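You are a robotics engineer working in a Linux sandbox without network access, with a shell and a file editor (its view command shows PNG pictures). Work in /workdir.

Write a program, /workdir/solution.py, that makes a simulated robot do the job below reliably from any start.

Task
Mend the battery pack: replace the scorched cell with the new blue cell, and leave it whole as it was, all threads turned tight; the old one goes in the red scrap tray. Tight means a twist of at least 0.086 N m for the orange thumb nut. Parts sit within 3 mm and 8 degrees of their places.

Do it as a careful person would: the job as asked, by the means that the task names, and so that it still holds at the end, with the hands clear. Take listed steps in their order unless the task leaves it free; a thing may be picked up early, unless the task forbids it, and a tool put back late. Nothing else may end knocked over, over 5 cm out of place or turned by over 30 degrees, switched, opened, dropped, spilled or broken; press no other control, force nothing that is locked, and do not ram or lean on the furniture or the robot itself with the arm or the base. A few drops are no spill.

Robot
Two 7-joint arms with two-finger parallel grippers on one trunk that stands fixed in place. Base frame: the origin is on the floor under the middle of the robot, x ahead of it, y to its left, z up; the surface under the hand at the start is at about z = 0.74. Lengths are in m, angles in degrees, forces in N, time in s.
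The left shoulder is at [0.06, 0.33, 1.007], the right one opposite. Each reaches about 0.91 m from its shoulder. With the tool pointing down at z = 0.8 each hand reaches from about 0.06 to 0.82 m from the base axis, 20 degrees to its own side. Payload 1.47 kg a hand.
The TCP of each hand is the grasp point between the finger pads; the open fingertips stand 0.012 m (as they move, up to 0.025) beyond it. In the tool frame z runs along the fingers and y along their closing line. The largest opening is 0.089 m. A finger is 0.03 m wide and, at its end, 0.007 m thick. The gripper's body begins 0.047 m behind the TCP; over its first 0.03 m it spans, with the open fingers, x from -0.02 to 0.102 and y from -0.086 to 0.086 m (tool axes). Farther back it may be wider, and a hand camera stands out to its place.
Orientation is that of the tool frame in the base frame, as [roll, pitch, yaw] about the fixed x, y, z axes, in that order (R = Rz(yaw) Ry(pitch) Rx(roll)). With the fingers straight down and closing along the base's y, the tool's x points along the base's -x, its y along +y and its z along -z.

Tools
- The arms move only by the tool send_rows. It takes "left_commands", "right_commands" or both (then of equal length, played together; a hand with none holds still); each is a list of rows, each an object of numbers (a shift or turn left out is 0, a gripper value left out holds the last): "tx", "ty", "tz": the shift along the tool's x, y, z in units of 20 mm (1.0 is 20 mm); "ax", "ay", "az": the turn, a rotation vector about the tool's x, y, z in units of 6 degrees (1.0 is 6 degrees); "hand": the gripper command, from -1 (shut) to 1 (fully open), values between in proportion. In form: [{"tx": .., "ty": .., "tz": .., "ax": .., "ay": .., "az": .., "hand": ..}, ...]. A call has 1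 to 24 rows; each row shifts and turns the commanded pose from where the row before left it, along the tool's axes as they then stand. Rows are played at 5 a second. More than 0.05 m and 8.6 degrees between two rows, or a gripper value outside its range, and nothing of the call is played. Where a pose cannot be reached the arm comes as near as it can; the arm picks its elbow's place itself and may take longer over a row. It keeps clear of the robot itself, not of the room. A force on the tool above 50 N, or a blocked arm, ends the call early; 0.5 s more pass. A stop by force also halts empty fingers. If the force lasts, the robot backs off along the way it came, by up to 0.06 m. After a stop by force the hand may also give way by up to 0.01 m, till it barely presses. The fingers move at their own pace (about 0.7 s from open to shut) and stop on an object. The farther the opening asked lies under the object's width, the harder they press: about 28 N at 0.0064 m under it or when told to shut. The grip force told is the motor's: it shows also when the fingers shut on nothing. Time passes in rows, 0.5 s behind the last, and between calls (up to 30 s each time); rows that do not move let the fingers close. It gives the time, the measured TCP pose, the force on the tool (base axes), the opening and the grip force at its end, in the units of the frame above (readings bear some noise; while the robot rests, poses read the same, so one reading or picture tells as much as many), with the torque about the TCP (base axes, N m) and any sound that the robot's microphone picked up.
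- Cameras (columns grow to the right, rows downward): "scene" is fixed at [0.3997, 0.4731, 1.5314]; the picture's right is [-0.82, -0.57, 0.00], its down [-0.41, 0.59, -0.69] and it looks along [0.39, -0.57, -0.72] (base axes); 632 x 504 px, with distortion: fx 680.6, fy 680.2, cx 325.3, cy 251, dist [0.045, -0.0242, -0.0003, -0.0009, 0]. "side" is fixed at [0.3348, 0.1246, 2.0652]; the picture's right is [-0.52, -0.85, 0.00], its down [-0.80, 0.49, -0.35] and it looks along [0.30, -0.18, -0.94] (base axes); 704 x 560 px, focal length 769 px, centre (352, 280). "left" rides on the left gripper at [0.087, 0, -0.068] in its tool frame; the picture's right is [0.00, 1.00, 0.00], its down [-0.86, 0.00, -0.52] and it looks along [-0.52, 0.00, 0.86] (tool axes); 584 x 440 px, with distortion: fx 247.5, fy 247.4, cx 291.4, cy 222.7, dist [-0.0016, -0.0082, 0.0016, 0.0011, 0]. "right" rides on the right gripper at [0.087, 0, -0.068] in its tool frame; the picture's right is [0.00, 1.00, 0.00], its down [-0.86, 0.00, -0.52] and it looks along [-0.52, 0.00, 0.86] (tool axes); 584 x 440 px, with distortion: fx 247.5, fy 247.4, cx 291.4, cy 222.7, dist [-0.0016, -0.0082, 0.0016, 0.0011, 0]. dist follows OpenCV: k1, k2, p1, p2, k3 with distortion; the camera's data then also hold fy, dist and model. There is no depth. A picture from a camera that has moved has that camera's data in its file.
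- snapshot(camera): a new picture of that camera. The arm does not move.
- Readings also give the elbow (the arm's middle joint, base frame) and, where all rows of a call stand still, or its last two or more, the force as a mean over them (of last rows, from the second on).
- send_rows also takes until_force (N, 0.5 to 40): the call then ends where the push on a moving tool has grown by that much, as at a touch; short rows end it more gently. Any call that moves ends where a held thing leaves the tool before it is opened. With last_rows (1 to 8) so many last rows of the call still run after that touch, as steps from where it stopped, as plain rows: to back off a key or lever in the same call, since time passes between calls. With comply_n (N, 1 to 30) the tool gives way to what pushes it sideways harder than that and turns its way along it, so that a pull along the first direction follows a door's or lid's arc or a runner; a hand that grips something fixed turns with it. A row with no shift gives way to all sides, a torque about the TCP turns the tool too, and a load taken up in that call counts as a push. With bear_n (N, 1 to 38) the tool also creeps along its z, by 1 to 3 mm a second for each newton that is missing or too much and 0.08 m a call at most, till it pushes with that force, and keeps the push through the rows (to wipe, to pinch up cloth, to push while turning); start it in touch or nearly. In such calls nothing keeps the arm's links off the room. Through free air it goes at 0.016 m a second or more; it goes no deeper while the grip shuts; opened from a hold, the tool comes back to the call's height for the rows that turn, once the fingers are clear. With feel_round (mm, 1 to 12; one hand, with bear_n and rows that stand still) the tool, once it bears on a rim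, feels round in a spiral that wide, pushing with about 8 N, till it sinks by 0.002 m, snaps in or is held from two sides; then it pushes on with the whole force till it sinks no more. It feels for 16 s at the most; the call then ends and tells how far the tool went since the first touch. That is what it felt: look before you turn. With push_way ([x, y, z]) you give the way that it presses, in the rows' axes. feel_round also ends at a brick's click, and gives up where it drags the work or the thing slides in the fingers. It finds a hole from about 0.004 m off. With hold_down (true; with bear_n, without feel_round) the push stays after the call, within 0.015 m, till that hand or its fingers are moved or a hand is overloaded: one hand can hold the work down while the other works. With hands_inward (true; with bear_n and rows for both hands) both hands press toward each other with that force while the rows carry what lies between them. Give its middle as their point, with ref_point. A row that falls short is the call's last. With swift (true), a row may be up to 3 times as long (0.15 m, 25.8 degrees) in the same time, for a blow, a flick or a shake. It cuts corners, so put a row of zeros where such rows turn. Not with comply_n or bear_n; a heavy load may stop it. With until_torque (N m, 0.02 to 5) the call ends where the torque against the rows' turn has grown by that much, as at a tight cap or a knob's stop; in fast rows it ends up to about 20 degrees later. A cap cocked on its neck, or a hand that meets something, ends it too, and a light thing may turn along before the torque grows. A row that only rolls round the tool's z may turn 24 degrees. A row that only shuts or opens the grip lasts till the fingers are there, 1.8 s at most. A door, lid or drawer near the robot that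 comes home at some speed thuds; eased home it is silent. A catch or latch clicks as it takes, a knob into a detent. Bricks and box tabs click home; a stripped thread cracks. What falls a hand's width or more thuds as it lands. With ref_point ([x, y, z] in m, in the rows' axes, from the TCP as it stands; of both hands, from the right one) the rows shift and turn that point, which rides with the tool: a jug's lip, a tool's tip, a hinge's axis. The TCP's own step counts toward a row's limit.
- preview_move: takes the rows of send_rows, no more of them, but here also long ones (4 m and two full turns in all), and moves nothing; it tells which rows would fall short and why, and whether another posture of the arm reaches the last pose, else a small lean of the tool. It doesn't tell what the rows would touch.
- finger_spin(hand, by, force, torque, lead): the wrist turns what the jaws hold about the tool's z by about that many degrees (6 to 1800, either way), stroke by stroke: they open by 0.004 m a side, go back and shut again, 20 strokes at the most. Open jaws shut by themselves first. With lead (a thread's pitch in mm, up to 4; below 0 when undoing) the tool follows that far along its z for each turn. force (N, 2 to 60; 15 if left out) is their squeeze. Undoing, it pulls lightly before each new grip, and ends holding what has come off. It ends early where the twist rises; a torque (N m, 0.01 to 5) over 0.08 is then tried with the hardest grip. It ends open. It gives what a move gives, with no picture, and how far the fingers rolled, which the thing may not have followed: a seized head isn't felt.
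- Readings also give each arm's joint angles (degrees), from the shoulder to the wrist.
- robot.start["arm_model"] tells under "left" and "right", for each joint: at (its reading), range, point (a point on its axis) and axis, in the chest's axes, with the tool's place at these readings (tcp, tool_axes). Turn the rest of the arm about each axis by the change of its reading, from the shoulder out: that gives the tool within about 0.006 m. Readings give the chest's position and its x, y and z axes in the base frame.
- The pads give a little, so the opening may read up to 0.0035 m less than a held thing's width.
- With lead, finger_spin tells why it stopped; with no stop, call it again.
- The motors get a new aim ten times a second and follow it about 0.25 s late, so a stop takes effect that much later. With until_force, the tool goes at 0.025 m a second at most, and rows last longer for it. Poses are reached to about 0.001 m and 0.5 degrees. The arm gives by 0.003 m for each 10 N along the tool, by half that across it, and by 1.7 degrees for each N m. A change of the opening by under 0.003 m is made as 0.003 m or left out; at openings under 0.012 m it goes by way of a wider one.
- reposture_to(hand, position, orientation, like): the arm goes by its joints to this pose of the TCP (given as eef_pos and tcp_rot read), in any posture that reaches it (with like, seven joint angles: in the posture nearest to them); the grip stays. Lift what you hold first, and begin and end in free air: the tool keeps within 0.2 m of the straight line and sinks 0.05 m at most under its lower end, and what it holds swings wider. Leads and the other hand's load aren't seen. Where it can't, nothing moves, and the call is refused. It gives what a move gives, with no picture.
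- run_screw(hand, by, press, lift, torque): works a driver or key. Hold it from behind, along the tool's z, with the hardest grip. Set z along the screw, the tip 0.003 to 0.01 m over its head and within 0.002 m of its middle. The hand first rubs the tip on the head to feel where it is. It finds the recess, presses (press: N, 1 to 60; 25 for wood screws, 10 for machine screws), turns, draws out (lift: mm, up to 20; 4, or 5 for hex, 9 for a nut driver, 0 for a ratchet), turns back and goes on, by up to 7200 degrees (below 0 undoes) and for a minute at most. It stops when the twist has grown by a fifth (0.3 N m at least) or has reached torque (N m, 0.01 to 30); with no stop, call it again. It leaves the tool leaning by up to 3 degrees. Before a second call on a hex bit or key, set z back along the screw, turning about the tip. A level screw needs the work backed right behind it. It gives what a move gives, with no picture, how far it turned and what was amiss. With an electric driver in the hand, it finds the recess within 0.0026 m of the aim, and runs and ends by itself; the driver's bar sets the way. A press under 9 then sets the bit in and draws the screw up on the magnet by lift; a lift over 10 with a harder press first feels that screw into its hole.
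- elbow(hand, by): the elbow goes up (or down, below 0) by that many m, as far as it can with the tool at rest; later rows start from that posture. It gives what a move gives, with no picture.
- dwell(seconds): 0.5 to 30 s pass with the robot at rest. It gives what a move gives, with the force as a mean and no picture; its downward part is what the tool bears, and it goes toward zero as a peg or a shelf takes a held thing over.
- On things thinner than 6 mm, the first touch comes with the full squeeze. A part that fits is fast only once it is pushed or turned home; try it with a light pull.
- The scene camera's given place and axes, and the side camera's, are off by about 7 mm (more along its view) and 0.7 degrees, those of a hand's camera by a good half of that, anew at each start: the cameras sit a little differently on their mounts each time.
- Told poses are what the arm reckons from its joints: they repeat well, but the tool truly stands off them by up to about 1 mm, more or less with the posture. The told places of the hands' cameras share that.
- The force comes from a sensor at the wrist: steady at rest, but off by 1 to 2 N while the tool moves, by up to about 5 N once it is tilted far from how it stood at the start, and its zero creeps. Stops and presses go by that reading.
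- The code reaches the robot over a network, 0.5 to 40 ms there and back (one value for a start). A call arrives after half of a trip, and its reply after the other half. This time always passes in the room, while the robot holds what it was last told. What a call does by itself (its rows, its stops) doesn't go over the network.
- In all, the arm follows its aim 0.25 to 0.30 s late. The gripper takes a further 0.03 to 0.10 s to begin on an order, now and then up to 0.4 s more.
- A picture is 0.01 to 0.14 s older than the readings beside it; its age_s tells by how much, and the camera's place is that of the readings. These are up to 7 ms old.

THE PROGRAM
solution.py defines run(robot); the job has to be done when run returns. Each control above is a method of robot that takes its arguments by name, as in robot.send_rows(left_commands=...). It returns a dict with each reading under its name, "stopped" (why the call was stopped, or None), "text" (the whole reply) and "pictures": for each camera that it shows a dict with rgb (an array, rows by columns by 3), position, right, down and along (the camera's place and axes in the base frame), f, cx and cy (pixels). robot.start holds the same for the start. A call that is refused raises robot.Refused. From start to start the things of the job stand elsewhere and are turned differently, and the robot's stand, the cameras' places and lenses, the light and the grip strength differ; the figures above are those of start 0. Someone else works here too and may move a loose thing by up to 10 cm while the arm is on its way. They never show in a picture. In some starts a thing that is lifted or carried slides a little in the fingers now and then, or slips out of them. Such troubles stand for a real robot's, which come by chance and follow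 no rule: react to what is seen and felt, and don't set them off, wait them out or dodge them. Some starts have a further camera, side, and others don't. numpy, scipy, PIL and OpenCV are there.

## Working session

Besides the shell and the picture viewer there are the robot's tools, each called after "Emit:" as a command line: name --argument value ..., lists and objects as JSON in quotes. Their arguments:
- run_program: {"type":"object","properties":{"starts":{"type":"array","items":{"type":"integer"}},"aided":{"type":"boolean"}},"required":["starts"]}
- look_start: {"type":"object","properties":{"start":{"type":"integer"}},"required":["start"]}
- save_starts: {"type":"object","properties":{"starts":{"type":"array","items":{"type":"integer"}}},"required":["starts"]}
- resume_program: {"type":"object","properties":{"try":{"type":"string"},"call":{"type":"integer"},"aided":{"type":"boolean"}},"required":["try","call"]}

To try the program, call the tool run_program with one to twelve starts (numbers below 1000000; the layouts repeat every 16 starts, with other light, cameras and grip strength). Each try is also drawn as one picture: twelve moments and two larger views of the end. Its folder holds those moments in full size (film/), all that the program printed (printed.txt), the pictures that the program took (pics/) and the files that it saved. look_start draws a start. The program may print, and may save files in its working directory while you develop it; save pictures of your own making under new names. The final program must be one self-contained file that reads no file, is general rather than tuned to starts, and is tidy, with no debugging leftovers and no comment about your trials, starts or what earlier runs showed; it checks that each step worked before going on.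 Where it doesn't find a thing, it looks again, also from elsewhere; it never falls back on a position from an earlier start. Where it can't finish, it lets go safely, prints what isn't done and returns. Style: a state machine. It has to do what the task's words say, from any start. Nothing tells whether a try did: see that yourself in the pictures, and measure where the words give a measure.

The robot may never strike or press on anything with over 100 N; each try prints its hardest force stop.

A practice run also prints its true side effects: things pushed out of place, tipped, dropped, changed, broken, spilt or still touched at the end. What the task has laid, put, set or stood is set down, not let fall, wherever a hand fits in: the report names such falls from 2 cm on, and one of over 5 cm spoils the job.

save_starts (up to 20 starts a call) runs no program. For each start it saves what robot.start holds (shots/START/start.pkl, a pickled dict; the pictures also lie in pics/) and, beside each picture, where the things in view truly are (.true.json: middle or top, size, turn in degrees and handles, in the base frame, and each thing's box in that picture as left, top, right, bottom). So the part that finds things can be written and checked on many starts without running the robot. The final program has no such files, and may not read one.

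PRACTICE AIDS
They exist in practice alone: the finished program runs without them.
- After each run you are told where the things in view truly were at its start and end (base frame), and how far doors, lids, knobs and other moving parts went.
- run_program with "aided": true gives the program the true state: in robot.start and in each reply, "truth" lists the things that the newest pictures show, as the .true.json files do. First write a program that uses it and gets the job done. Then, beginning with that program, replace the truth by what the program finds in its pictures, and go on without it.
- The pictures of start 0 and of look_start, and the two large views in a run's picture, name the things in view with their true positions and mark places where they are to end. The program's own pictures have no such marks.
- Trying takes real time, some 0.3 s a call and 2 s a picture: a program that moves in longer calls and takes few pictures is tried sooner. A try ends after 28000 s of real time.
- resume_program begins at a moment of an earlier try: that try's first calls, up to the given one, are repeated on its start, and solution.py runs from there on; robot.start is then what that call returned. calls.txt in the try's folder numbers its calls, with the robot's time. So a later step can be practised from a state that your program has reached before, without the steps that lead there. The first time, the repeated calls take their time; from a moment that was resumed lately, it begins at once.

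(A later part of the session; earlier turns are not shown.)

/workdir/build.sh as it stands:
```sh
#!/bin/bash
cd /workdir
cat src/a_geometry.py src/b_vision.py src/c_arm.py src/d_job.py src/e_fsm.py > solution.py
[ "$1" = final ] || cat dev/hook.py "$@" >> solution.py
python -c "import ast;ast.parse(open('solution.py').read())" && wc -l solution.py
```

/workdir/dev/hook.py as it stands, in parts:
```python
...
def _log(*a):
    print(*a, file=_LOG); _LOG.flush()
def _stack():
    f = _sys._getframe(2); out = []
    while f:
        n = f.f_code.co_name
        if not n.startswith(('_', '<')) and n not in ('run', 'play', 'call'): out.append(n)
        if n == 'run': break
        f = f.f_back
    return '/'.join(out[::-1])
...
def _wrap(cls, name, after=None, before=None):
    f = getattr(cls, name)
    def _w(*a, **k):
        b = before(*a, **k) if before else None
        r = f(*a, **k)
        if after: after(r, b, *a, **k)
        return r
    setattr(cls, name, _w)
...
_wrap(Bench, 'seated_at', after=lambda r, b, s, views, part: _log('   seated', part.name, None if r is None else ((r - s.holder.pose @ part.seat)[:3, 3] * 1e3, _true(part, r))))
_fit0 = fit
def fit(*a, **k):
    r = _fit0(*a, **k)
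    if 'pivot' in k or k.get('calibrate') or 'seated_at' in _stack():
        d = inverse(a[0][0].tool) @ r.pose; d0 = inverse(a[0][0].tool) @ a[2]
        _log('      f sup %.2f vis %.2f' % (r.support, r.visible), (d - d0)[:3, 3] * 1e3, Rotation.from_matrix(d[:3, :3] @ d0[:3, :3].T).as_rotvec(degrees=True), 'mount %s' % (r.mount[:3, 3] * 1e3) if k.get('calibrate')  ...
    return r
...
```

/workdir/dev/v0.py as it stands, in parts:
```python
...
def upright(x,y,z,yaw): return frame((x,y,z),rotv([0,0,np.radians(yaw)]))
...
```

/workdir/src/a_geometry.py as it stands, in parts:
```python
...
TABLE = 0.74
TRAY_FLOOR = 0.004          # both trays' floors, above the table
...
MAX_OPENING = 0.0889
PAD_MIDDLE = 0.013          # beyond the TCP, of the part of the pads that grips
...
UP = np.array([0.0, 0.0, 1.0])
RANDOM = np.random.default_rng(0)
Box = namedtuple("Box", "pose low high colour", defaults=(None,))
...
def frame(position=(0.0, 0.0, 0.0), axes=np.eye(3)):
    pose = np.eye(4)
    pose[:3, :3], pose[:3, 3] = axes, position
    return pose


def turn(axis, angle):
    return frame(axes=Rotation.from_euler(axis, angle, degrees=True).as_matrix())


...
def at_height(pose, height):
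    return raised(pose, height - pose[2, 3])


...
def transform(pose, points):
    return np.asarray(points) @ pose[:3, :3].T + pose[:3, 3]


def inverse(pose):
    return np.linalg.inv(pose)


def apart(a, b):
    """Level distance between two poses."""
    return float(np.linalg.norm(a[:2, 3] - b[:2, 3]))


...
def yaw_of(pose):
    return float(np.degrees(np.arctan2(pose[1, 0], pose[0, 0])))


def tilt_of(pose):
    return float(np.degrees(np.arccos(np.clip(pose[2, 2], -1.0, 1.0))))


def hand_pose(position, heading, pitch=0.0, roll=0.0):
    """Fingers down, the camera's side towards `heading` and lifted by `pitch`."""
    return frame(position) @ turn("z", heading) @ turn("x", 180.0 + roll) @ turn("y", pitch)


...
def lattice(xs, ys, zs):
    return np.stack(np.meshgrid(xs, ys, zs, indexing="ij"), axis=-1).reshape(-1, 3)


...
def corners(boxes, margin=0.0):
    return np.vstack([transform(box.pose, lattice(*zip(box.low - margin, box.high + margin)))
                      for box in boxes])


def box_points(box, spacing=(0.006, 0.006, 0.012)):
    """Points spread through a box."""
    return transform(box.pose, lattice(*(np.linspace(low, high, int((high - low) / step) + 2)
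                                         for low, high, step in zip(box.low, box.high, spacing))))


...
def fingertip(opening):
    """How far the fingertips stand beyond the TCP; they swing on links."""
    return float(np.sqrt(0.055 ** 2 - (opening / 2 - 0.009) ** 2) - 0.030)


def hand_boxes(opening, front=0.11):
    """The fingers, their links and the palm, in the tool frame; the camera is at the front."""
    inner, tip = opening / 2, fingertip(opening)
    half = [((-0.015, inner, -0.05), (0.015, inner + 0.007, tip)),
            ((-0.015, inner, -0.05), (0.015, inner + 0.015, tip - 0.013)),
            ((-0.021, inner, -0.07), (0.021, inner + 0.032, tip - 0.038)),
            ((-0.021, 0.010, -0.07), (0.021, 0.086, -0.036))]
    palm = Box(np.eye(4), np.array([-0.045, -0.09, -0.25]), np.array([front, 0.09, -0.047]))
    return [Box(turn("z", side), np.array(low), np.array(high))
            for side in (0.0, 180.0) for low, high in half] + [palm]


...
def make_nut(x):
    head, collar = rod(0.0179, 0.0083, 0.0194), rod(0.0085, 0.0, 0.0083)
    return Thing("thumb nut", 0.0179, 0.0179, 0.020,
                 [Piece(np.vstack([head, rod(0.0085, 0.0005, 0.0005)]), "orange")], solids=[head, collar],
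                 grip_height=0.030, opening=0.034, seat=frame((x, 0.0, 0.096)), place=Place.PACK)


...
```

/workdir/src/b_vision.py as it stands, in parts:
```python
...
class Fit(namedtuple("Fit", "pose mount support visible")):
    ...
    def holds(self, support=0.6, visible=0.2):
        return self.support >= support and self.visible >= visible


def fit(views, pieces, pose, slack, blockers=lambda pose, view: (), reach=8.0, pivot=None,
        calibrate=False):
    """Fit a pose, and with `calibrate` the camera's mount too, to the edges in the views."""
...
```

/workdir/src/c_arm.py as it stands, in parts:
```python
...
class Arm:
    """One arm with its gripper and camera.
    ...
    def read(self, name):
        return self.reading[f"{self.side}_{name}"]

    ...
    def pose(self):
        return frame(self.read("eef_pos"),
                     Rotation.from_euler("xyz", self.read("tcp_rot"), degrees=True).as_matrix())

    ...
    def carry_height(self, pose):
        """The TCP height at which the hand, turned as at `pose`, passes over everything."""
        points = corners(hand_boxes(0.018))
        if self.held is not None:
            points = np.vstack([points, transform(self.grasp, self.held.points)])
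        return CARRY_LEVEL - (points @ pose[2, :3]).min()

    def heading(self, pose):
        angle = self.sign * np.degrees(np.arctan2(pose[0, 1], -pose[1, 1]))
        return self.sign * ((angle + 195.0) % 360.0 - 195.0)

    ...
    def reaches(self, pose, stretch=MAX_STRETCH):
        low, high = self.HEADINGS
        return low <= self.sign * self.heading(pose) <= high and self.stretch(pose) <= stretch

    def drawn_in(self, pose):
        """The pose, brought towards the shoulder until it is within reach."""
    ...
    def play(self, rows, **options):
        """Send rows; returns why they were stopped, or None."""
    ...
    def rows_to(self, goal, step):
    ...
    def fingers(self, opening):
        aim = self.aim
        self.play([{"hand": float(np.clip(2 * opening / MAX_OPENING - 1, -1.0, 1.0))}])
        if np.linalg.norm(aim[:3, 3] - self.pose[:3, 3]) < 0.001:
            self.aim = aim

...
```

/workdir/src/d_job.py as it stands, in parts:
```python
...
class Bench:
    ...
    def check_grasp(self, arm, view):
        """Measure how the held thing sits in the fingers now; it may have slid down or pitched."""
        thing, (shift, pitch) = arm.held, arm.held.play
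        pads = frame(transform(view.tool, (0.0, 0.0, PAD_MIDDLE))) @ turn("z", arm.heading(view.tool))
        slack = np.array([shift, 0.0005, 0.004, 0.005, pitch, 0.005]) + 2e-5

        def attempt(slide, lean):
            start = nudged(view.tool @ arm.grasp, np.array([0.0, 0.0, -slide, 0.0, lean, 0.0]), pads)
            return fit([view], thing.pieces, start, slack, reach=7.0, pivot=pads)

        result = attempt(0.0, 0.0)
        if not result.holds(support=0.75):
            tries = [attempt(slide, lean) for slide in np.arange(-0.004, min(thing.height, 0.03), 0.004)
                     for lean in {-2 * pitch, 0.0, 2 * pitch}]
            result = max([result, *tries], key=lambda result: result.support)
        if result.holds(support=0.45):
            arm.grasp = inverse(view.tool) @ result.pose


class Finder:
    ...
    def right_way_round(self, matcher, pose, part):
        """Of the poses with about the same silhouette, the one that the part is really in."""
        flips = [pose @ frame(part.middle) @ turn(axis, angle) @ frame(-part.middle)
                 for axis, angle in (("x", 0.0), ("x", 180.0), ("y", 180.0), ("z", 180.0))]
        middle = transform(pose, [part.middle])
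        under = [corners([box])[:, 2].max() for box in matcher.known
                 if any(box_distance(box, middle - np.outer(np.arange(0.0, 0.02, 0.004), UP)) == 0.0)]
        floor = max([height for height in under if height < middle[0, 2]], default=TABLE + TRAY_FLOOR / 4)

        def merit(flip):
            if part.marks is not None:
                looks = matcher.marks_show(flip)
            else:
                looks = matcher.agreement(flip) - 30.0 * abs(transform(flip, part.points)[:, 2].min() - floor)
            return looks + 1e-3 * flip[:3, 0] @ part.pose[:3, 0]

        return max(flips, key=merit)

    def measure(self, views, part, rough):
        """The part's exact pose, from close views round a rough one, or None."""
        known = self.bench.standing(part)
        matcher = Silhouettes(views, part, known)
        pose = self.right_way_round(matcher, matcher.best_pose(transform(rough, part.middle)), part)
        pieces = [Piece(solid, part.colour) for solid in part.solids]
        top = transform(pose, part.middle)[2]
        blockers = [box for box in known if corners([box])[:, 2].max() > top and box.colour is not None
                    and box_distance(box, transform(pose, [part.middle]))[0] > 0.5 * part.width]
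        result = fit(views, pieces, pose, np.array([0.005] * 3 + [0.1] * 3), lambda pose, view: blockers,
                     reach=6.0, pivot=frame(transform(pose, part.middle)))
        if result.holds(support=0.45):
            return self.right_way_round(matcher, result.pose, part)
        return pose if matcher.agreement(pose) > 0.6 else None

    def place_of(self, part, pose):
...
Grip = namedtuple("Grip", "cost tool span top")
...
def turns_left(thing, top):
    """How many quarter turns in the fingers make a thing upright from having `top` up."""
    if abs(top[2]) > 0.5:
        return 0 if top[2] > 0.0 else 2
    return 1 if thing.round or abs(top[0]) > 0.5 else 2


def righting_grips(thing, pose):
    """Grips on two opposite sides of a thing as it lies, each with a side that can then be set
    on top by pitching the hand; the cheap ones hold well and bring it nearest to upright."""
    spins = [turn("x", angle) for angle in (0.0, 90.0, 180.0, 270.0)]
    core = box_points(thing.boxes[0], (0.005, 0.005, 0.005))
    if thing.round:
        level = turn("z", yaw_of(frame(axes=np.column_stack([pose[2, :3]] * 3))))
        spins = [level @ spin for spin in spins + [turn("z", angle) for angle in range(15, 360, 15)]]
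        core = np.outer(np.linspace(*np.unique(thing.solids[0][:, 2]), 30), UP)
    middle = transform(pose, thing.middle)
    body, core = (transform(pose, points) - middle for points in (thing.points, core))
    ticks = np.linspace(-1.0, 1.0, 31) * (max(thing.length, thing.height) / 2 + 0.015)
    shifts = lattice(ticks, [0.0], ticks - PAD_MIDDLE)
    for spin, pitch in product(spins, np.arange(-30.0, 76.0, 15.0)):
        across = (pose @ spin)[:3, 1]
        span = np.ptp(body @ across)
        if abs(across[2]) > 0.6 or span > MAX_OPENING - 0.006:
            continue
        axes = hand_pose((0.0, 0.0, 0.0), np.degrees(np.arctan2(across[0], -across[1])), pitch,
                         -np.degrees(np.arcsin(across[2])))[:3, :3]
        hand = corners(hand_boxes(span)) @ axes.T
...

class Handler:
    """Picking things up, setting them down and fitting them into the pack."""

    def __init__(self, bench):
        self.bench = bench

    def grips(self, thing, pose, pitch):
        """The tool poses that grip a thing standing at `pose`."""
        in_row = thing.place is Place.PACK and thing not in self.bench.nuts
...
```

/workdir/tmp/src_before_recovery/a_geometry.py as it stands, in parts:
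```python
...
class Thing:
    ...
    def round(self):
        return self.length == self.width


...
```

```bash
            raise bench.lose(thing, "can't be got between the fingers")
        self.grip(arm, thing, grip.span)
        self.hold(arm, thing, grip.top)
        side = pose[:3, np.abs(pose[2, :3]).argmax()]
        lean = np.cross(side * np.sign(side[2]), UP) * (not thing.round)
        level = nudged(pose, np.r_[0.0, 0.0, 0.0, lean], frame(transform(pose, thing.middle)))
        level = raised(level, (transform(pose, thing.points) - transform(level, thing.points))[:, 2].max() + 0.003)
        rise = 0.02
        if apart(pose, bench.holder.pose) < 0.09:
            rise = max(rise, TABLE + STUD_TOP + 0.006 - transform(level, thing.points)[:, 2].min())
        tool = level @ inverse(pose) @ arm.pose
        self.lift(arm, tool, raised(tool, rise))
        return arm

    def lower(self, arm, tool, beyond=0.006, step=0.003):
        """Lower the hand until what it holds is borne; returns how far above `tool` that is."""
        for _ in range(3):
            before = arm.pose[2, 3]
            touched = arm.feel(raised(tool, -beyond), 3.0, step)
            gap = arm.pose[2, 3] - tool[2, 3]
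            if not touched or gap < 0.002 or before - arm.pose[2, 3] < 0.001:
                break
        return gap

    def let_go(self, arm, place):
        """Open the fingers and lift them clear."""
        thing = arm.held
        thing.pose, thing.place, arm.held = arm.pose @ arm.grasp, place, None
        arm.fingers(min(arm.span + thing.opening - thing.width, MAX_OPENING))
        arm.move(arm.drawn_in(self.over(arm.pose, thing)), step=0.012)

    def set_down(self, arm, pose, place):
        """Set the held thing down at a pose and see that it stays there."""
        bench, thing, upright = self.bench, arm.held, arm.top[2] > 0.5
        arm.travel(arm.drawn_in(raised(pose @ inverse(arm.grasp), 0.03)))
        bench.check_grasp(arm, arm.look())
        tool = pose @ inverse(arm.grasp)
        arm.move(raised(tool, 0.014), step=0.01)
        self.lower(arm, tool, beyond=0.012, step=0.0015)
        self.let_go(arm, place)
        thing.pose = pose
        if not upright or not bench.spot(arm.look(), thing):
            thing.place = Place.LOST

    def parking_spot(self, arm, arms):
        """A bare spot near the pack for the held thing, where all the arms given get at it."""
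        bench, thing = self.bench, arm.held
        obstacles = bench.obstacles(thing)
        hand = np.vstack([box_points(box, (0.02, 0.02, 0.02)) for box in hand_boxes(arm.span)])
        resting = stance(thing, arm.grasp, arm.top)
        wish = bench.holder.pose[:2, 3] + (-0.15, 0.10 * arm.sign)
        spots = bench.grid[::8, ::8][bench.bare[::8, ::8]]
        spots = spots[np.argsort(np.linalg.norm((spots - wish) * (1.8, 1.0), axis=1))][:500]
        headings = (-150.0, -90.0, 90.0, -30.0) if thing.round else (-90.0, 90.0, -155.0, -30.0)
        for margin, (x, y), heading in product((1.0, 0.5), spots, headings):
            pose = frame((x, y, TABLE)) @ turn("z", heading * arm.sign) @ resting
            tool, box = pose @ inverse(arm.grasp), placed(pose, thing.boxes)[0]
            above = hand_pose((x, y, TABLE + 0.05), 0.0)
            if (x > 0.32 and arm.reaches(tool, 0.60) and all(each.stretch(above) < 0.60 for each in arms)
                    and box_distance(box, obstacles).min() > 0.05 * margin
                    and clearance(tool, arm.span + 0.02, obstacles) > 0.015 * margin
                    and bench.room_at(box_points(box)) > 0.03 * margin):
                low = transform(tool, hand)
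                if bench.room_at(low[low[:, 2] < TABLE + 0.025]) > 0.0:
                    return pose
        raise Setback(f"there is no room on the table for the {thing.name}")

    def park(self, arm, arms=None):
        """Set the held thing down on a bare spot of the table."""
        bench, thing = self.bench, arm.held
        for _ in range(3):
            pose = self.parking_spot(arm, arms or [arm])
            tool = pose @ inverse(arm.grasp)
            arm.travel(at_height(tool, arm.carry_height(tool)))
            view = arm.look()
            bench.check_grasp(arm, view)
            taken = cv2.erode((bench.mat_evidence(view) < -0.5).astype(np.uint8), np.ones((5, 5), np.uint8))
            bench.bare &= (taken == 0) | (np.linalg.norm(bench.grid - pose[:2, 3], axis=-1) > 0.11)
            if bench.room_at(transform(pose, box_points(thing.boxes[0]))) > 0.012:
                break
        self.set_down(arm, pose, Place.TABLE)

    def take_to(self, thing, onward):
        """Pick a thing up with a hand that reaches where it is to go, by way of the table if need be."""
        arm = self.take(thing, onward)
        if onward(arm, arm.grasp) > MAX_STRETCH + 0.012:
            self.park(arm, self.bench.arms)
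            if thing.place is not Place.TABLE:
                raise Setback(f"the {thing.name} didn't stay where it was put")
            arm = self.take(thing, onward)
        return arm

    def seat_pose(self, arm, thing, grasp, lift=0.0):
        """The tool pose that brings a thing, held as `grasp`, to its seat in the pack."""
        seat = raised(self.bench.holder.pose @ thing.seat, lift)
        if thing in self.bench.nuts:
            poses = [frame(seat[:3, 3]) @ turn("z", -150.0 * arm.sign) @ stance(thing, grasp)]
        elif thing.round:
            poses = [seat @ turn("z", side) @ stance(thing, grasp) for side in (0.0, 180.0)]
        else:
            poses = [seat]
        return min((pose @ inverse(grasp) for pose in poses),
                   key=lambda tool: round(arm.stretch(tool), 3) + 10 * (not arm.reaches(tool, 1.0))
                   + 1e-6 * arm.sign * arm.heading(tool))

    def install(self, thing, mouth, lift=0.0):
        """Fetch a thing and lower it onto its seat; `mouth` is the height, over that, at which it
        meets its guide. Returns the arm, still holding it."""
        bench, clear = self.bench, STUD_TOP + 0.006 - thing.seat[2, 3] - lift

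        def onward(arm, grasp):
            tool = self.seat_pose(arm, thing, grasp)
            return arm.stretch(tool) if arm.reaches(tool, 1.0) else 1.0

        def tool_at(height, shift=(0.0, 0.0)):
            return frame((*shift, 0.0)) @ self.seat_pose(arm, thing, arm.grasp, lift + height)

        arm = self.take_to(thing, onward)
        for shift in ((0.0, 0.0), (0.0, 0.0), (0.001, 0.0), (-0.001, 0.0), (0.0, 0.001), (0.0, -0.001)):
            view = self.close_in(arm, bench.holder, lambda: tool_at(clear))
            if view is None:
                continue
            bench.check_grasp(arm, view)
            arm.move(tool_at(clear, shift))
            if clear - mouth > 0.012:
                arm.feel(tool_at(mouth + 0.005, shift), force=3.0)
            gap = self.lower(arm, tool_at(0.0, shift))
            if 0.0025 < gap < mouth + 0.003:
                arm.play([{"tx": 0.0}] * 15, bear_n=4.0, comply_n=1.0)
                gap = self.lower(arm, at_height(arm.pose, tool_at(0.0)[2, 3]))
            if gap <= 0.0025:
                return arm
            arm.feel(raised(arm.pose, clear - gap), force=8.0)
        raise Setback(f"the {thing.name} doesn't go onto its seat")
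E
cat > src/e_fsm.py <<'E'

# --------------------------------------------------------------------------- state machine

class State(Enum):
    SURVEY = "finding the pack"
    CALIBRATE = "calibrating the hand cameras"
    UNDO_NUT = "taking the thumb nuts off"
    LIFT_COVER = "lifting the cover off"
    LIFT_BOARD = "lifting the contact board off"
    INSPECT_CELLS = "finding the scorched cell"
    SCRAP_CELL = "putting the scorched cell in the scrap tray"
    FIT_CELL = "fitting the new cell"
    FIT_BOARD = "refitting the contact board"
    FIT_COVER = "refitting the cover"
    FIT_NUT = "putting the thumb nuts back on"
    TIGHTEN_NUT = "tightening the thumb nuts"
    CHECK = "checking the mended pack"
    DONE = "done"
    # These come between the steps above whenever a part is astray.
    EMPTY_HAND = "setting a part down"
    FIND_PART = "looking for a part"
    RIGHT_PART = "standing a part up again"


class Job:
    """Each state has a method of its name; those of the job's steps return the next step."""

    VISITS_PER_STATE = 16
    STROKE = 240.0
    STROKES_PER_THREAD = THREAD_LENGTH / THREAD_PITCH * 360.0 / STROKE
    SNUG, TIGHT, AMPLY_TIGHT = 0.04, 0.092, 0.11    # N m; 0.086 is asked for

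    def __init__(self, robot):
        self.robot = robot
        self.bench = Bench(robot)
        self.handler, self.finder = Handler(self.bench), Finder(self.bench)
        self.views = {}
        self.tight = []

    def run(self):
        step, visits = State.SURVEY, Counter()
        while step is not State.DONE:
            state = self.interruption() or step
            visits[state, step] += 1
            if visits[state, step] > self.VISITS_PER_STATE:
                self.give_up(step)
                return
            try:
                step = getattr(self, state.name.lower())() or step
            except (Setback, self.robot.Refused) as setback:
                print(f"Setback while {state.value}: {setback}.")
        print("The pack is mended and the scorched cell is in the scrap tray.")

    def parts_in(self, place):
        return [part for part in self.bench.parts if part.place is place]

    def interruption(self):
        for place, state in ((Place.HAND, State.EMPTY_HAND), (Place.LOST, State.FIND_PART),
                             (Place.ASKEW, State.RIGHT_PART)):
            if self.parts_in(place):
                return state
        return None

    def give_up(self, step):
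        for arm in self.bench.arms:
            try:
                if arm.held is not None:
                    self.handler.park(arm)
                arm.stand_by()
            except (Setback, self.robot.Refused) as setback:
                print(f"While letting go: {setback}.")
        states = list(State)
        left = states[states.index(step):states.index(State.DONE)]
        print("Not done: " + "; ".join(state.value for state in left) + ".")

    def empty_hand(self):
        self.handler.park(next(arm for arm in self.bench.arms if arm.held is not None))

    def find_part(self):
        self.finder.find(self.parts_in(Place.LOST)[0])

    def right_part(self):
        self.handler.park(self.handler.take_askew(self.parts_in(Place.ASKEW)[0]))

    def survey(self):
        bench = self.bench
        for arm in bench.arms:
            self.views[arm] = [bench.look_from(arm, pose) for pose in bench.stations(arm)[:2]]
        if not any(bench.spot(view, bench.holder) for arm in bench.arms[::-1] for view in self.views[arm]):
            bench.search(bench.holder)
        return State.CALIBRATE

    def calibrate(self):
        bench, views = self.bench, []
        for arm in bench.arms[::-1]:
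            if not arm.calibrated:
                self.views[arm] += bench.calibrate(arm)
        for arm in bench.arms:
            for view in self.views[arm]:
                view.mount = arm.mount
                views.append(view)
                bench.bare |= bench.mat_evidence(view) > 0.5
        bench.bare = cv2.morphologyEx(bench.bare.astype(np.uint8), cv2.MORPH_CLOSE, np.ones((3, 3))) > 0
        for thing in (bench.new_cell, bench.scrap):
            if not any(bench.spot(view, thing) for view in views):
                bench.search(thing)
        return State.UNDO_NUT

    def regrip(self, arm, nut, way):
        """Turn the open hand back to the start of a stroke and grip a nut on its axis; `way` is 1
        to do it up and -1 to undo it. Returns the twist that the sensor reads with no load."""
        ends = np.array([-150.0, -150.0 + self.STROKE]) * arm.sign
        position = self.bench.pose_of(nut)[:3, 3] + (nut.grip_height + 0.7 * THREAD_LENGTH) * UP
        tool = hand_pose(position, way * max(way * ends))
        arm.fingers(nut.opening)
        back = arm.heading(arm.pose) - arm.heading(tool)
        if abs(back) > 8.0:
            arm.roll(back)
        arm.move(tool)
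        idle = arm.twist_after(0.0)
        self.handler.grip(arm, nut)
        return idle

    def stroke(self, arm, nut, way):
        self.regrip(arm, nut, way)
        arm.roll(way * self.STROKE, feed=way * self.STROKE / 360.0 * THREAD_PITCH)

    def careful_stroke(self, arm, nut):
        """Do a nut up in small steps, and stop before the twist turns the whole pack or the pads
        slip far. Returns the twist that the nut has taken three times."""
        idle, twists, turned = self.regrip(arm, nut, 1), [0.0] * 3, 0.0
        while turned < self.STROKE - 10.0:
            step = 3.0 if max(twists[-4:]) > self.SNUG else 10.0
            twists.append(arm.twist_after(step) - idle)
            turned += step
            firm = sorted(twists)[-3]
            if firm >= self.AMPLY_TIGHT or np.sum(np.array(twists) > 0.07) >= 14:
                break
        return firm

    def leave_nut(self, arm, nut):
        """Lift the hand off a nut; returns how far over its seat the nut is seen to stand."""
        arm.fingers(nut.opening)
        arm.move(arm.drawn_in(raised(arm.pose, 0.03)), step=0.012)
        return self.handler.rise_over_seat(self.handler.view_pack(arm), nut)

    def undo_nut(self):
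        bench, handler = self.bench, self.handler
        mounted = [nut for nut in bench.nuts if nut.place is Place.PACK]
        if not mounted:
            return State.LIFT_COVER
        nut = mounted[0]
        arm = handler.reach_for(nut)
        for strokes in range(1, 20):
            self.stroke(arm, nut, -1)
            if strokes > self.STROKES_PER_THREAD + 0.5:
                handler.hold(arm, nut)
                arm.grasp = inverse(hand_pose((nut.grip_height - 0.001) * UP, 0.0))
                if not arm.feel(raised(arm.pose, 0.016), force=3.5, step=0.002):
                    handler.park(arm)
                    return State.UNDO_NUT
                arm.held, nut.place = None, Place.PACK
        self.leave_nut(arm, nut)
        raise Setback("the thumb nut doesn't come off")

    def lift_cover(self):
        if self.bench.cover.place is not Place.PACK:
            return State.LIFT_BOARD
        self.handler.park(self.handler.take(self.bench.cover))
        return State.LIFT_COVER

    def lift_board(self):
        if self.bench.board.place is not Place.PACK:
            return State.INSPECT_CELLS
        self.handler.park(self.handler.take(self.bench.board))
        return State.LIFT_BOARD

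    def cell_tops(self):
        """The brightness of each socket's cell top, seen from over the open pack."""
        bench = self.bench
        arm = bench.nearest_arm(bench.holder.pose)
        view = bench.look_from(arm, hand_pose((*bench.holder.pose[:2, 3], 0.92), -155.0 * arm.sign))
        if not bench.spot(view, bench.holder):
            bench.search(bench.holder)
            raise Setback("the pack has moved")
        caps = [transform(bench.holder.pose @ frame((x, 0.0, PLATE_TOP)), rod(0.011, 0.064, 0.064))
                for x in SOCKETS_X]
        if not view.sees(np.vstack(caps)).all():
            raise Setback("the cells aren't all in view")
        return np.array([np.median(view.values(view.image[..., 1], cap)) for cap in caps])

    def inspect_cells(self):
        bench, tops = self.bench, self.cell_tops()
        darkest, next_darkest = np.sort(tops)[:2]
        if darkest > 0.65 * next_darkest:
            raise Setback("no cell stands out as scorched")
        bench.old_cell.seat = bench.new_cell.seat = frame((SOCKETS_X[tops.argmin()], 0.0, PLATE_TOP))
        bench.old_cell.place = Place.PACK
        del bench.holder.boxes[1 + tops.argmin()]
        return State.SCRAP_CELL

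    def scrap_pose(self, arm, grasp):
        """The tool pose that stands the held cell in the scrap tray, as near its middle as it reaches."""
        choices, tool = [], stance(self.bench.old_cell, grasp) @ inverse(grasp)
        for x, y, heading in product((0.0, -0.03, 0.03), (0.0, -0.018, 0.018), range(-150, 135, 30)):
            spot = frame(transform(self.bench.scrap.pose, (x, y, TRAY_FLOOR))) @ turn("z", heading * arm.sign)
            cost = max(arm.stretch(spot @ tool), 0.60) + 0.5 * np.hypot(x, y) + 1e-5 * heading
            choices.append((cost, spot @ tool))
        return min(choices, key=lambda choice: choice[0])[1]

    def scrap_cell(self):
        bench, handler, cell = self.bench, self.handler, self.bench.old_cell
        if cell.place is Place.SCRAP:
            return State.FIT_CELL
        arm = handler.take_to(cell, lambda arm, grasp: arm.stretch(self.scrap_pose(arm, grasp)))
        for _ in range(4):
            if handler.close_in(arm, bench.scrap, lambda: raised(self.scrap_pose(arm, arm.grasp), 0.06)):
                handler.set_down(arm, self.scrap_pose(arm, arm.grasp) @ arm.grasp, Place.SCRAP)
                return State.SCRAP_CELL
        raise Setback("the scrap tray can't be made out")

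    def fit_cell(self):
        bench, handler, cell = self.bench, self.handler, self.bench.new_cell
        if cell.place is not Place.PACK:
            handler.let_go(handler.install(cell, mouth=0.0135), Place.PACK)
        tops = self.cell_tops()
        if tops.min() < 0.65 * np.median(tops):
            raise bench.lose(cell, "doesn't show in its socket")
        return State.FIT_BOARD

    def refit(self, part, mouth):
        handler = self.handler
        if part.place is not Place.PACK:
            arm = handler.install(part, mouth)
            handler.let_go(arm, Place.PACK)
            if handler.rise_over_seat(handler.view_pack(arm), part) > 0.002:
                handler.take(part)
                raise Setback(f"the {part.name} isn't down on its seat")

    def fit_board(self):
        self.refit(self.bench.board, mouth=0.030)
        return State.FIT_COVER

    def fit_cover(self):
        self.refit(self.bench.cover, mouth=0.019)
        return State.FIT_NUT

    def fit_nut(self):
        loose = [nut for nut in self.bench.nuts[::-1] if nut.place is not Place.PACK]
        if not loose:
            return State.TIGHTEN_NUT
        nut = loose[0]
        arm = self.handler.install(nut, mouth=0.010, lift=THREAD_LENGTH)
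        arm.held, nut.place = None, Place.PACK
        for _ in range(int(self.STROKES_PER_THREAD) - 1):
            self.stroke(arm, nut, 1)
        if self.leave_nut(arm, nut) > 0.7 * THREAD_LENGTH:
            raise Setback("the thumb nut hasn't run down its thread")
        return State.FIT_NUT

    def tighten_nut(self):
        if any(nut.place is not Place.PACK for nut in self.bench.nuts):
            return State.FIT_NUT
        loose = [nut for nut in self.bench.nuts if nut not in self.tight]
        if not loose:
            return State.CHECK
        nut = loose[0]
        arm = self.handler.reach_for(nut)
        for _ in range(12):
            twist = self.careful_stroke(arm, nut)
            if twist >= self.TIGHT:
                break
        if self.leave_nut(arm, nut) > 0.003 or twist < self.TIGHT:
            raise Setback("the thumb nut doesn't come tight")
        self.tight.append(nut)
        return State.TIGHTEN_NUT

    def check(self):
        for arm in self.bench.arms:
            arm.stand_by()
        return State.DONE


def run(robot):
    Job(robot).run()
E
./build.sh; cat dev/rg.py | head -30; cat dev/lg.sh
```

```text
1795 solution.py
# regression: refit a thing from its true pose in all saved snaps of some runs
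exec(open('/workdir/dev/sv.py').read())
name=sys.argv[1]; rows=[]
for f in sorted(sum([glob.glob(f'/workdir/runs/{r}*/snap*.pkl') for r in sys.argv[2:]],[])):
    D=pickle.load(open(f,'rb'))
    if D['held']==name or 'calibrate' in f or 'survey' in f: continue
    st=[t for t in D['things'] if t[0]==name][0]
    if st[1]!='TABLE': continue
    v=snap(f,0); T=tp(v,name)
    if T is None or apart(T,v.tool)>0.1: continue
    th=MAKE[name](); F=fit([v],th.pieces,T,ON_TABLE,reach=8)
    print(f.split('/')[-2][4:],f.split('/')[-1][4:7],'sup %.2f vis %.2f'%(F.support,F.visible),(F.pose-T)[:3,3]*1e3,end=' | ')
#!/bin/bash
# lg.sh run from-pattern nlines
awk -v p="$2" '$0~p{f=1} f' /workdir/runs/$1*/log.txt | grep -v "${4:-^      f}" | head -${3:-40} | sed -E 's#(fit_board|fit_cell|fit_cover|fit_nut|undo_nut|scrap_cell|lift_cover|lift_board|tighten_nut)/##; s/ +/ /g; s/stopped in row ([0-9]+) \([a-z ]*\): /STOP\1 /' | cut -c1-${W:-220}
```

```bash
cd /workdir; python - <<'E'
s=open('src/d_job.py').read()
s=s.replace('''level = turn("z", yaw_of(frame(axes=np.column_stack([pose[2, :3]] * 3))))''','''level = turn("z", np.degrees(np.arctan2(pose[2, 1], pose[2, 0])))''')
s=s.replace("core = box_points(thing.boxes[0], (0.005, 0.005, 0.005))","core = box_points(thing.boxes[0], (0.008, 0.008, 0.005))")
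s=s.replace("""    ticks = np.linspace(-1.0, 1.0, 31) * (max(thing.length, thing.height) / 2 + 0.015)
""","""    radius = max(thing.length, thing.height) / 2 + 0.015
    ticks = np.arange(-radius, radius, 0.002)
""")
a=s.index("        top = transform(pose, part.middle)[2]\n"); b=s.index("        if result.holds(support=0.45):\n            return self.right")
s=s[:a]+'''        result = fit(views, pieces, pose, np.repeat([0.005, 0.1], 3), lambda pose, view: known,
                     reach=6.0, pivot=frame(transform(pose, part.middle)))
'''+s[b:]
s=s.replace('''for box in matcher.known
                 if any(''','''for box in matcher.known if box.colour is not None
                 and any(''').replace("default=TABLE + TRAY_FLOOR / 4","default=TABLE + TRAY_FLOOR / 2")
open('src/d_job.py','w').write(s)
s=open('dev/hook.py').read()
s=s.replace("_fit0 = fit\n",'''def _ax(pose): return 'x%s z%s' % (pose[:3, 0], pose[:3, 2])
def _tr(part, pose):
    key = {'new cell': 'blue cell'}.get(part.name, part.name)
    c = [t for t in _TRUTH if key in t['name'] and 'foot_top_z' in t]
    if not c: return 'no truth'
    mid = transform(pose, (0, 0, part.height / 2)); t = min(c, key=lambda t: np.linalg.norm(np.array(t['centre']) - mid))
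    return 'mid %s err %s tilt %.0f true tilt %s' % (np.round(mid * 1e3), (mid - t['centre']) * 1e3, tilt_of(pose), t['tilt'])
_wrap(Finder, 'candidates', after=lambda r, b, s, views, part, radius: [_log('   cand', part.name, _tr(part, p)) for p in r])
_wrap(Finder, 'measure', after=lambda r, b, s, views, part, rough: _log('   FOUND', part.name, None if r is None else (s.place_of(part, r).name, _tr(part, r), _ax(r))))
_wrap(Handler, 'choose_righting_grip', after=lambda r, b, s, thing: _log('   RGRIP', thing.name, r[0].side, 'cost %.2f span %.3f top %s pitch %.0f heading %.0f' % (r[1].cost, r[1].span, r[1].top, np.degrees(np.arctan2(r[1].tool[2, 0], -r[1].tool[2, 2])), r[0].heading(r[1].tool)), 'in thing', transform(inverse(thing.pose), r[1].tool[:3, 3]) * 1e3))
_fit0 = fit
''').replace("or 'seated_at' in _stack()","or 'seated_at' in _stack()")
open('dev/hook.py','w').write(s)
E
cat > dev/drop.py <<'E'

# ===== deliberate drops, to practise the recovery =====
_DROPPED = Counter(); _move0 = Arm.move; _DR = None
DROP = {'thumb nut': 1, 'cover': 1, 'contact board': 1, 'new cell': 1, 'scorched cell': 1}
PITCHES = (0, 0, 30, 60); WHEN = None
def _move(self, goal, step=0.035):
    global _DR
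    if _DR is None: _DR = np.random.default_rng(int(abs(self.robot.start['left_eef_pos'][0]) * 1e4) + int(_time.time()) % 1000)
    t = self.held; st = _stack()
    if t is not None and st.endswith('travel') and 'right_part' not in st and _DROPPED[t] < DROP.get(t.name, 0) and apart(self.pose, goal) > 0.03 and (WHEN is None or any(w in st for w in WHEN)):
        _DROPPED[t] += 1; f = _DR.uniform(0.0, 1.0); p = _DR.choice(PITCHES)
        mid = frame(self.pose[:3, 3] * (1 - f) + goal[:3, 3] * f, self.pose[:3, :3]) @ turn('y', p)
        mid = at_height(mid, max(mid[2, 3], self.carry_height(mid)))
        if not self.reaches(mid): mid = self.drawn_in(mid)
        _log('>>>> DROP', t.name, 'f %.2f pitch %d' % (f, p))
        rows = self.rows_to(mid, step); self.play(rows[:-1] or [{'tx': 0.0}]); rows[-1]['hand'] = 2 * (self.span + 0.01) / MAX_OPENING - 1
        self.play(rows[-1:] + [{'tx': 0.0}]); self.fingers(0.0)
    return _move0(self, goal, step)
Arm.move = _move
E
./build.sh dev/drop.py; cat > tmp/g.py <<'E'
import time
exec(''.join(open('/workdir/src/'+f).read() for f in ('a_geometry.py','b_vision.py','c_arm.py','d_job.py')))
np.set_printoptions(precision=2, suppress=True, linewidth=170)
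def rest(t,R):
    p=turn('z',20)@R; return frame((0.5,0,TABLE-transform(p,t.points)[:,2].min()))@p
for mk in (lambda:make_nut(0),make_new_cell,make_cover,make_board):
    t=mk()
    for nm,R in (('up',np.eye(4)),('side',turn('x',90)),('end',turn('y',90)),('down',turn('x',180))):
        t0=time.time(); P=rest(t,R); G=sorted(righting_grips(t,P),key=lambda g:g.cost)
        print(t.name,nm,len(G),'%.1fs'%(time.time()-t0))
        for g in G[:1]+G[len(G)//10:len(G)//10+1]:
            up=P[:3,:3]@g.top
            print('    %.2f'%g.cost,'span %.3f'%g.span,g.top,'pitch %.0f -> %.0f'%(np.degrees(np.arctan2(g.tool[2,0],-g.tool[2,2])),np.degrees(np.arctan2(up@g.tool[:3,0],-up@g.tool[:3,2]))),'pad',transform(inverse(P)@g.tool,(0,0,PAD_MIDDLE))*1e3)
E
python tmp/g.py
```

```text
1822 solution.py
thumb nut up 675 0.2s
    0.00 span 0.018 [0. 0. 1.] pitch 0 -> 0 pad [-0.    1.   14.85]
    0.03 span 0.018 [0. 0. 1.] pitch 0 -> 0 pad [-2.85 10.63 16.85]
thumb nut side 171 0.1s
    0.52 span 0.018 [0. 0. 1.] pitch 60 -> -30 pad [ 0.   11.56 19.88]
    1.03 span 0.018 [0. 1. 0.] pitch 0 -> -0 pad [-0.    5.   16.85]
thumb nut end 171 0.1s
    0.54 span 0.018 [-0. -0.  1.] pitch 60 -> -30 pad [-11.56   0.    19.88]
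    1.03 span 0.019 [-1.  0.  0.] pitch 0 -> 0 pad [-5.    9.   13.85]
thumb nut down 525 0.2s
    2.22 span 0.018 [-0. -0. -1.] pitch 0 -> 0 pad [-0.5   0.87  4.85]
    2.25 span 0.018 [-0. -0. -1.] pitch 0 -> 0 pad [-0.71 -0.71  4.85]
new cell up 825 0.4s
    0.00 span 0.018 [0. 0. 1.] pitch 0 -> 0 pad [ 1.06 -1.06 31.5 ]
    0.07 span 0.018 [0. 0. 1.] pitch 15 -> 15 pad [ 0.93 -0.93 31.13]
new cell side 180 0.2s
    0.30 span 0.018 [0. 0. 1.] pitch -15 -> 75 pad [-0.    7.63 32.49]
    1.01 span 0.064 [0. 1. 0.] pitch 0 -> 0 pad [-1.5 -0.5 32. ]
new cell end 180 0.2s
    0.31 span 0.018 [0. 0. 1.] pitch -15 -> 75 pad [-7.63  0.   32.49]
    1.01 span 0.064 [-1.  0.  0.] pitch 0 -> -0 pad [ 0.5 -4.5 32. ]
new cell down 825 0.4s
    1.29 span 0.018 [-0. -1. -0.] pitch 75 -> -15 pad [ 0.   -7.49 23.26]
    1.51 span 0.018 [-0.71  0.71 -0.  ] pitch 60 -> -30 pad [-6.92  6.92 41.94]
cover up 288 1.1s
    0.02 span 0.039 [0. 0. 1.] pitch 0 -> 0 pad [ 3. -0. 41.]
    0.11 span 0.039 [-0.  0.  1.] pitch 15 -> 15 pad [-13.61  -0.    56.02]
cover side 288 0.3s
    1.20 span 0.080 [1. 0. 0.] pitch -15 -> 75 pad [ 1.74  2.64 40.  ]
    1.36 span 0.080 [1. 0. 0.] pitch 75 -> -15 pad [36.89 12.99 40.  ]
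cover end 576 1.4s
    0.23 span 0.039 [0. 0. 1.] pitch 75 -> -15 pad [-11.16  -0.    54.61]
    1.10 span 0.080 [-1. -0. -0.] pitch 0 -> 0 pad [-37.   9.  40.]
cover down 288 1.0s
    1.23 span 0.039 [-1. -0. -0.] pitch -15 -> 75 pad [-5.37 -0.   23.84]
    1.28 span 0.039 [1. 0. 0.] pitch 60 -> -30 pad [39.47  0.   18.37]
contact board up 236 0.2s
    0.24 span 0.026 [-0.  0.  1.] pitch 0 -> 0 pad [ 7. -0. 14.]
    0.31 span 0.026 [-0.  0.  1.] pitch 0 -> 0 pad [-9. -0. 14.]
contact board side 288 0.3s
    1.32 span 0.010 [1. 0. 0.] pitch -15 -> 75 pad [6.12 3.54 5.  ]
    1.38 span 0.010 [1. 0. 0.] pitch -15 -> 75 pad [-1.09  7.54  5.  ]
contact board end 552 0.4s
    0.57 span 0.026 [0. 0. 1.] pitch 75 -> -15 pad [ 8.3   0.   16.54]
    1.10 span 0.026 [-1. -0. -0.] pitch 0 -> 0 pad [-35.   0.   6.]
contact board down 236 0.2s
    1.57 span 0.026 [1. 0. 0.] pitch -15 -> 75 pad [-0.05 -0.   -6.4 ]
    1.62 span 0.026 [1. 0. 0.] pitch -15 -> 75 pad [ 2.4  -0.   -7.82]
```

```bash
cd /workdir; python - <<'E'
s=open('src/d_job.py').read()
a=s.index("def righting_grips("); b=s.index("class Handler:")
s=s[:a]+'''def closing_frames(thing, pose):
    """Turns of a thing's own frame that bring y across two of its opposite sides."""
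    spins = [turn("x", angle) for angle in (0.0, 90.0, 180.0, 270.0)]
    if not thing.round:
        return spins
    level = turn("z", np.degrees(np.arctan2(pose[2, 1], pose[2, 0])))
    return [level @ spin for spin in spins + [turn("z", angle) for angle in range(15, 360, 15)]]


def righting_grips(thing, pose):
    """Grips on a thing as it lies, each with a side that pitching the hand can then bring on top.
    The cheap ones hold well, near its middle, and bring it nearest to upright."""
    core = box_points(thing.boxes[0], (0.008, 0.008, 0.005))
    if thing.round:     # the pads touch a rod only along a line
        core = np.outer(np.linspace(*np.unique(thing.solids[0][:, 2]), 30), UP)
    middle = transform(pose, thing.middle)
    body, core = (transform(pose, points) - middle for points in (thing.points, core))
    radius = max(thing.length, thing.height) / 2 + 0.015
    pads = lattice(np.arange(-radius, radius, 0.002), [0.0], np.arange(-radius, radius, 0.002))
    shifts = pads - PAD_MIDDLE * UP

    def awkward(pitch):
        return 0.15 * ((pitch - 15.0) / 60.0) ** 4 + 0.001 * abs(pitch)

    for spin, pitch in product(closing_frames(thing, pose), range(-30, 76, 15)):
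        across = (pose @ spin)[:3, 1]
        span = np.ptp(body @ across)
        if abs(across[2]) > 0.6 or span > MAX_OPENING - 0.006:
            continue
        heading, roll = np.degrees([np.arctan2(across[0], -across[1]), -np.arcsin(across[2])])
        axes = hand_pose(middle, heading, pitch, roll)[:3, :3]
        hand = corners(hand_boxes(span)) @ axes.T
        x, z = np.unique(np.round(core @ axes[:, ::2], 4), axis=0).T[:, None] - shifts.T[::2, :, None]
        inset = np.minimum(0.015 - np.abs(x), np.minimum(fingertip(span) - z, z + 0.010))
        hold = inset.clip(0.0, 0.004).sum(axis=1)
        hold /= hold.max()

        def overhang(up):
            return (body @ up).min() + 0.001 - (hand @ up).min() - shifts @ axes.T @ up

        costs = 0.5 * (1.0 - hold) + 2.0 * np.linalg.norm(pads, axis=1) + awkward(pitch) + 0.3 * abs(across[2])
        costs[(hold < 0.1) | (z.min(axis=1) < -0.030) | (overhang(UP) > 0.0)] = np.inf
        for top in (sign * spin[:3, axis] for axis in (0, 2) for sign in (1.0, -1.0)):
            up, turns = pose[:3, :3] @ top, turns_left(thing, top)
            final_pitch = np.degrees(np.arctan2(up @ axes[:, 0], -up @ axes[:, 2]))
            if -32.0 < final_pitch < 77.0:
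                gap = overhang(up).clip(0.0)    # left under the thing when the hand meets the table
                total = costs + turns + awkward(final_pitch) + 15.0 * gap + RANDOM.uniform(0, 0.08, len(gap))
                total[gap > (0.008 if thing.round and turns else 0.0)] = np.inf
                yield from (Grip(total[i], frame(middle + axes @ shifts[i], axes), span, top)
                            for i in np.argsort(total)[:3 if thing.round else 20] if np.isfinite(total[i]))


'''+s[b:]
open('src/d_job.py','w').write(s)
s=open('src/a_geometry.py').read()
s=s.replace('''    palm = Box(np.eye(4), np.array([-0.045, -0.09, -0.25]), np.array([front, 0.09, -0.047]))
    return [Box(turn("z", side), np.array(low), np.array(high))
            for side in (0.0, 180.0) for low, high in half] + [palm]
''','''    palm = [((-0.022, -0.09, -0.077), (front, 0.09, -0.047)), ((-0.045, -0.09, -0.25), (front, 0.09, -0.077))]
    return [Box(turn("z", side), np.array(low), np.array(high))
            for side, boxes in ((0.0, half + palm), (180.0, half)) for low, high in boxes]
''')
open('src/a_geometry.py','w').write(s)
E
python tmp/g.py | grep -A2 -E "nut (side|down)|cell side|cover (side|end)|board (down|end)" | grep -v '^--'; ./build.sh dev/drop.py
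```

```text
thumb nut side 243 0.1s
    0.45 span 0.018 [0. 0. 1.] pitch 75 -> -15 pad [ 0.   12.44 17.76]
    1.03 span 0.018 [ 0.  1. -0.] pitch 0 -> 0 pad [ 0.    5.   10.85]
thumb nut down 825 0.2s
    1.64 span 0.018 [ 0.71  0.71 -0.  ] pitch 60 -> -30 pad [ 2.85  2.85 -1.18]
    1.72 span 0.018 [ 0.87  0.5  -0.  ] pitch 75 -> -15 pad [ 2.49  1.44 -2.45]
new cell side 236 0.2s
    0.37 span 0.018 [0. 0. 1.] pitch -15 -> 75 pad [-0.    7.63 32.49]
    0.79 span 0.018 [0. 0. 1.] pitch -15 -> 75 pad [ 3.07 11.47 39.84]
cover side 480 0.3s
    1.27 span 0.080 [1. 0. 0.] pitch -15 -> 75 pad [ 1.74  2.64 40.  ]
    1.38 span 0.080 [1. 0. 0.] pitch 75 -> -15 pad [45.28  4.89 40.  ]
cover end 960 1.1s
    0.27 span 0.039 [0. 0. 1.] pitch 60 -> -30 pad [-30.22  -0.    58.35]
    1.11 span 0.039 [-1. -0. -0.] pitch 0 -> -0 pad [-45.  -0.  41.]
contact board end 936 0.3s
    0.64 span 0.026 [0. 0. 1.] pitch 75 -> -15 pad [ 8.3   0.   16.54]
    1.10 span 0.010 [-1. -0. -0.] pitch 15 -> 15 pad [-33.69  -1.78   5.  ]
contact board down 432 0.1s
    1.63 span 0.026 [-1. -0. -0.] pitch -30 -> 60 pad [-13.83  -0.    -8.95]
    1.68 span 0.026 [-1. -0. -0.] pitch 60 -> -30 pad [-21.88  -0.   -11.1 ]
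1833 solution.py
```

Emit:
run_program --starts '[17,22]' --aided true

```text
start 17: the program ran to its end; ended at 2186 s after 1113 calls; force stops 0; side effects: none; picture: runs/027_start17/film.png
truly, at the start (base frame, m): cell holder middle [0.535, -0.096, 0.795], turned -56.0 degrees; blue cell middle [0.641, 0.099, 0.776], turned -23.0 degrees; pack cover middle [0.535, -0.096, 0.796], turned -56.0 degrees; orange thumb nut middle [0.497, -0.041, 0.846], turned -56.0 degrees; orange thumb nut middle [0.572, -0.151, 0.846], turned -56.0 degrees; red scrap tray top [0.662, -0.282, 0.744], turned -122.0 degrees; pack parts tray middle [0.657, 0.184, 0.748], turned -91.0 degrees; red scrap tray middle [0.662, -0.282, 0.752], turned -122.0 degrees
truly, at the end (base frame, m): cell holder middle [0.534, -0.097, 0.795], turned -54.0 degrees; blue cell middle [0.641, 0.099, 0.776], turned -23.0 degrees; pack cover middle [0.534, -0.097, 0.796], turned -54.0 degrees; orange thumb nut middle [0.44, -0.119, 0.75], turned -167.0 degrees; orange thumb nut middle [0.389, -0.537, 0.749], turned -66.0 degrees; red scrap tray top [0.662, -0.282, 0.744], turned -122.0 degrees
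Setback while taking the thumb nuts off: the thumb nut slipped out of the fingers.
Setback while taking the thumb nuts off: the thumb nut slipped out of the fingers.
Setback while looking for a part: the thumb nut can't be found.
Setback while looking for a part: the thumb nut can't be found.
Setback while standing a part up again: the thumb nut lies where no hand can get at it.
Setback while looking for a part: the thumb nut can't be found.
Setback while looking for a part: the thumb nut can't be found.
Setback while looking for a part: the thumb nut can't be found.
Setback while looking for a part: the thumb nut can't be found.
Setback while looking for a part: the thumb nut can't be found.
Setback while looking for a part: the thumb nut can't be found.
Setback while looking for a part: the thumb nut can't be found.
Setback while looking for a part: the thumb nut can't be found.
Setback while looking for a part: the thumb nut can't be found.
Setback while looking for a part: the thumb nut can't be found.
Setback while looking for a part: the thumb nut can't be found.
Setback while looking for a part: the thumb nut can't be found.
Not done: taking the thumb nuts off; lifting the cover off; lifting the contact board off; finding the scorched cell; putting the scorched cell in the scrap tray; fitting the new cell; refitting the contact board; refitting the cover; putting the thumb nuts back on; tightening the thumb nuts; checking the mended pack.
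calls [1113, 434]

start 22: the program ran to its end; ended at 1987 s after 993 calls; force stops 0; side effects: none; picture: runs/027_start22/film.png
truly, at the start (base frame, m): cell holder middle [0.571, -0.032, 0.795], turned -128.0 degrees; blue cell middle [0.675, 0.17, 0.776], turned 161.0 degrees; pack cover middle [0.571, -0.032, 0.796], turned -128.0 degrees; orange thumb nut middle [0.612, 0.021, 0.846], turned -128.0 degrees; orange thumb nut middle [0.529, -0.084, 0.846], turned -128.0 degrees; red scrap tray top [0.677, -0.228, 0.744], turned -111.0 degrees; red scrap tray middle [0.677, -0.228, 0.752], turned -111.0 degrees; pack parts tray middle [0.648, 0.209, 0.748], turned -97.0 degrees
truly, at the end (base frame, m): cell holder middle [0.572, -0.031, 0.795], turned -128.0 degrees; blue cell middle [0.675, 0.17, 0.776], turned 161.0 degrees; pack cover middle [0.572, -0.031, 0.796], turned -128.0 degrees; orange thumb nut middle [0.413, -0.129, 0.749], turned -123.0 degrees; orange thumb nut middle [0.53, -0.084, 0.846], turned -128.0 degrees; red scrap tray top [0.677, -0.228, 0.744], turned -111.0 degrees
Setback while taking the thumb nuts off: the thumb nut slipped out of the fingers.
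Setback while looking for a part: the thumb nut can't be found.
Setback while standing a part up again: the thumb nut has moved.
Setback while standing a part up again: the right hand didn't get where it was sent.
Setback while looking for a part: the thumb nut can't be found.
Setback while looking for a part: the thumb nut can't be found.
Setback while looking for a part: the thumb nut can't be found.
Setback while looking for a part: the thumb nut can't be found.
Setback while looking for a part: the thumb nut can't be found.
Setback while looking for a part: the thumb nut can't be found.
Setback while looking for a part: the thumb nut can't be found.
Setback while standing a part up again: the thumb nut isn't between the fingers.
Setback while standing a part up again: the thumb nut lies where no hand can get at it.
Setback while looking for a part: the thumb nut can't be found.
Setback while looking for a part: the thumb nut can't be found.
Setback while looking for a part: the thumb nut can't be found.
Not done: taking the thumb nuts off; lifting the cover off; lifting the contact board off; finding the scorched cell; putting the scorched cell in the scrap tray; fitting the new cell; refitting the contact board; refitting the cover; putting the thumb nuts back on; tightening the thumb nuts; checking the mended pack.
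calls [993, 384]
```

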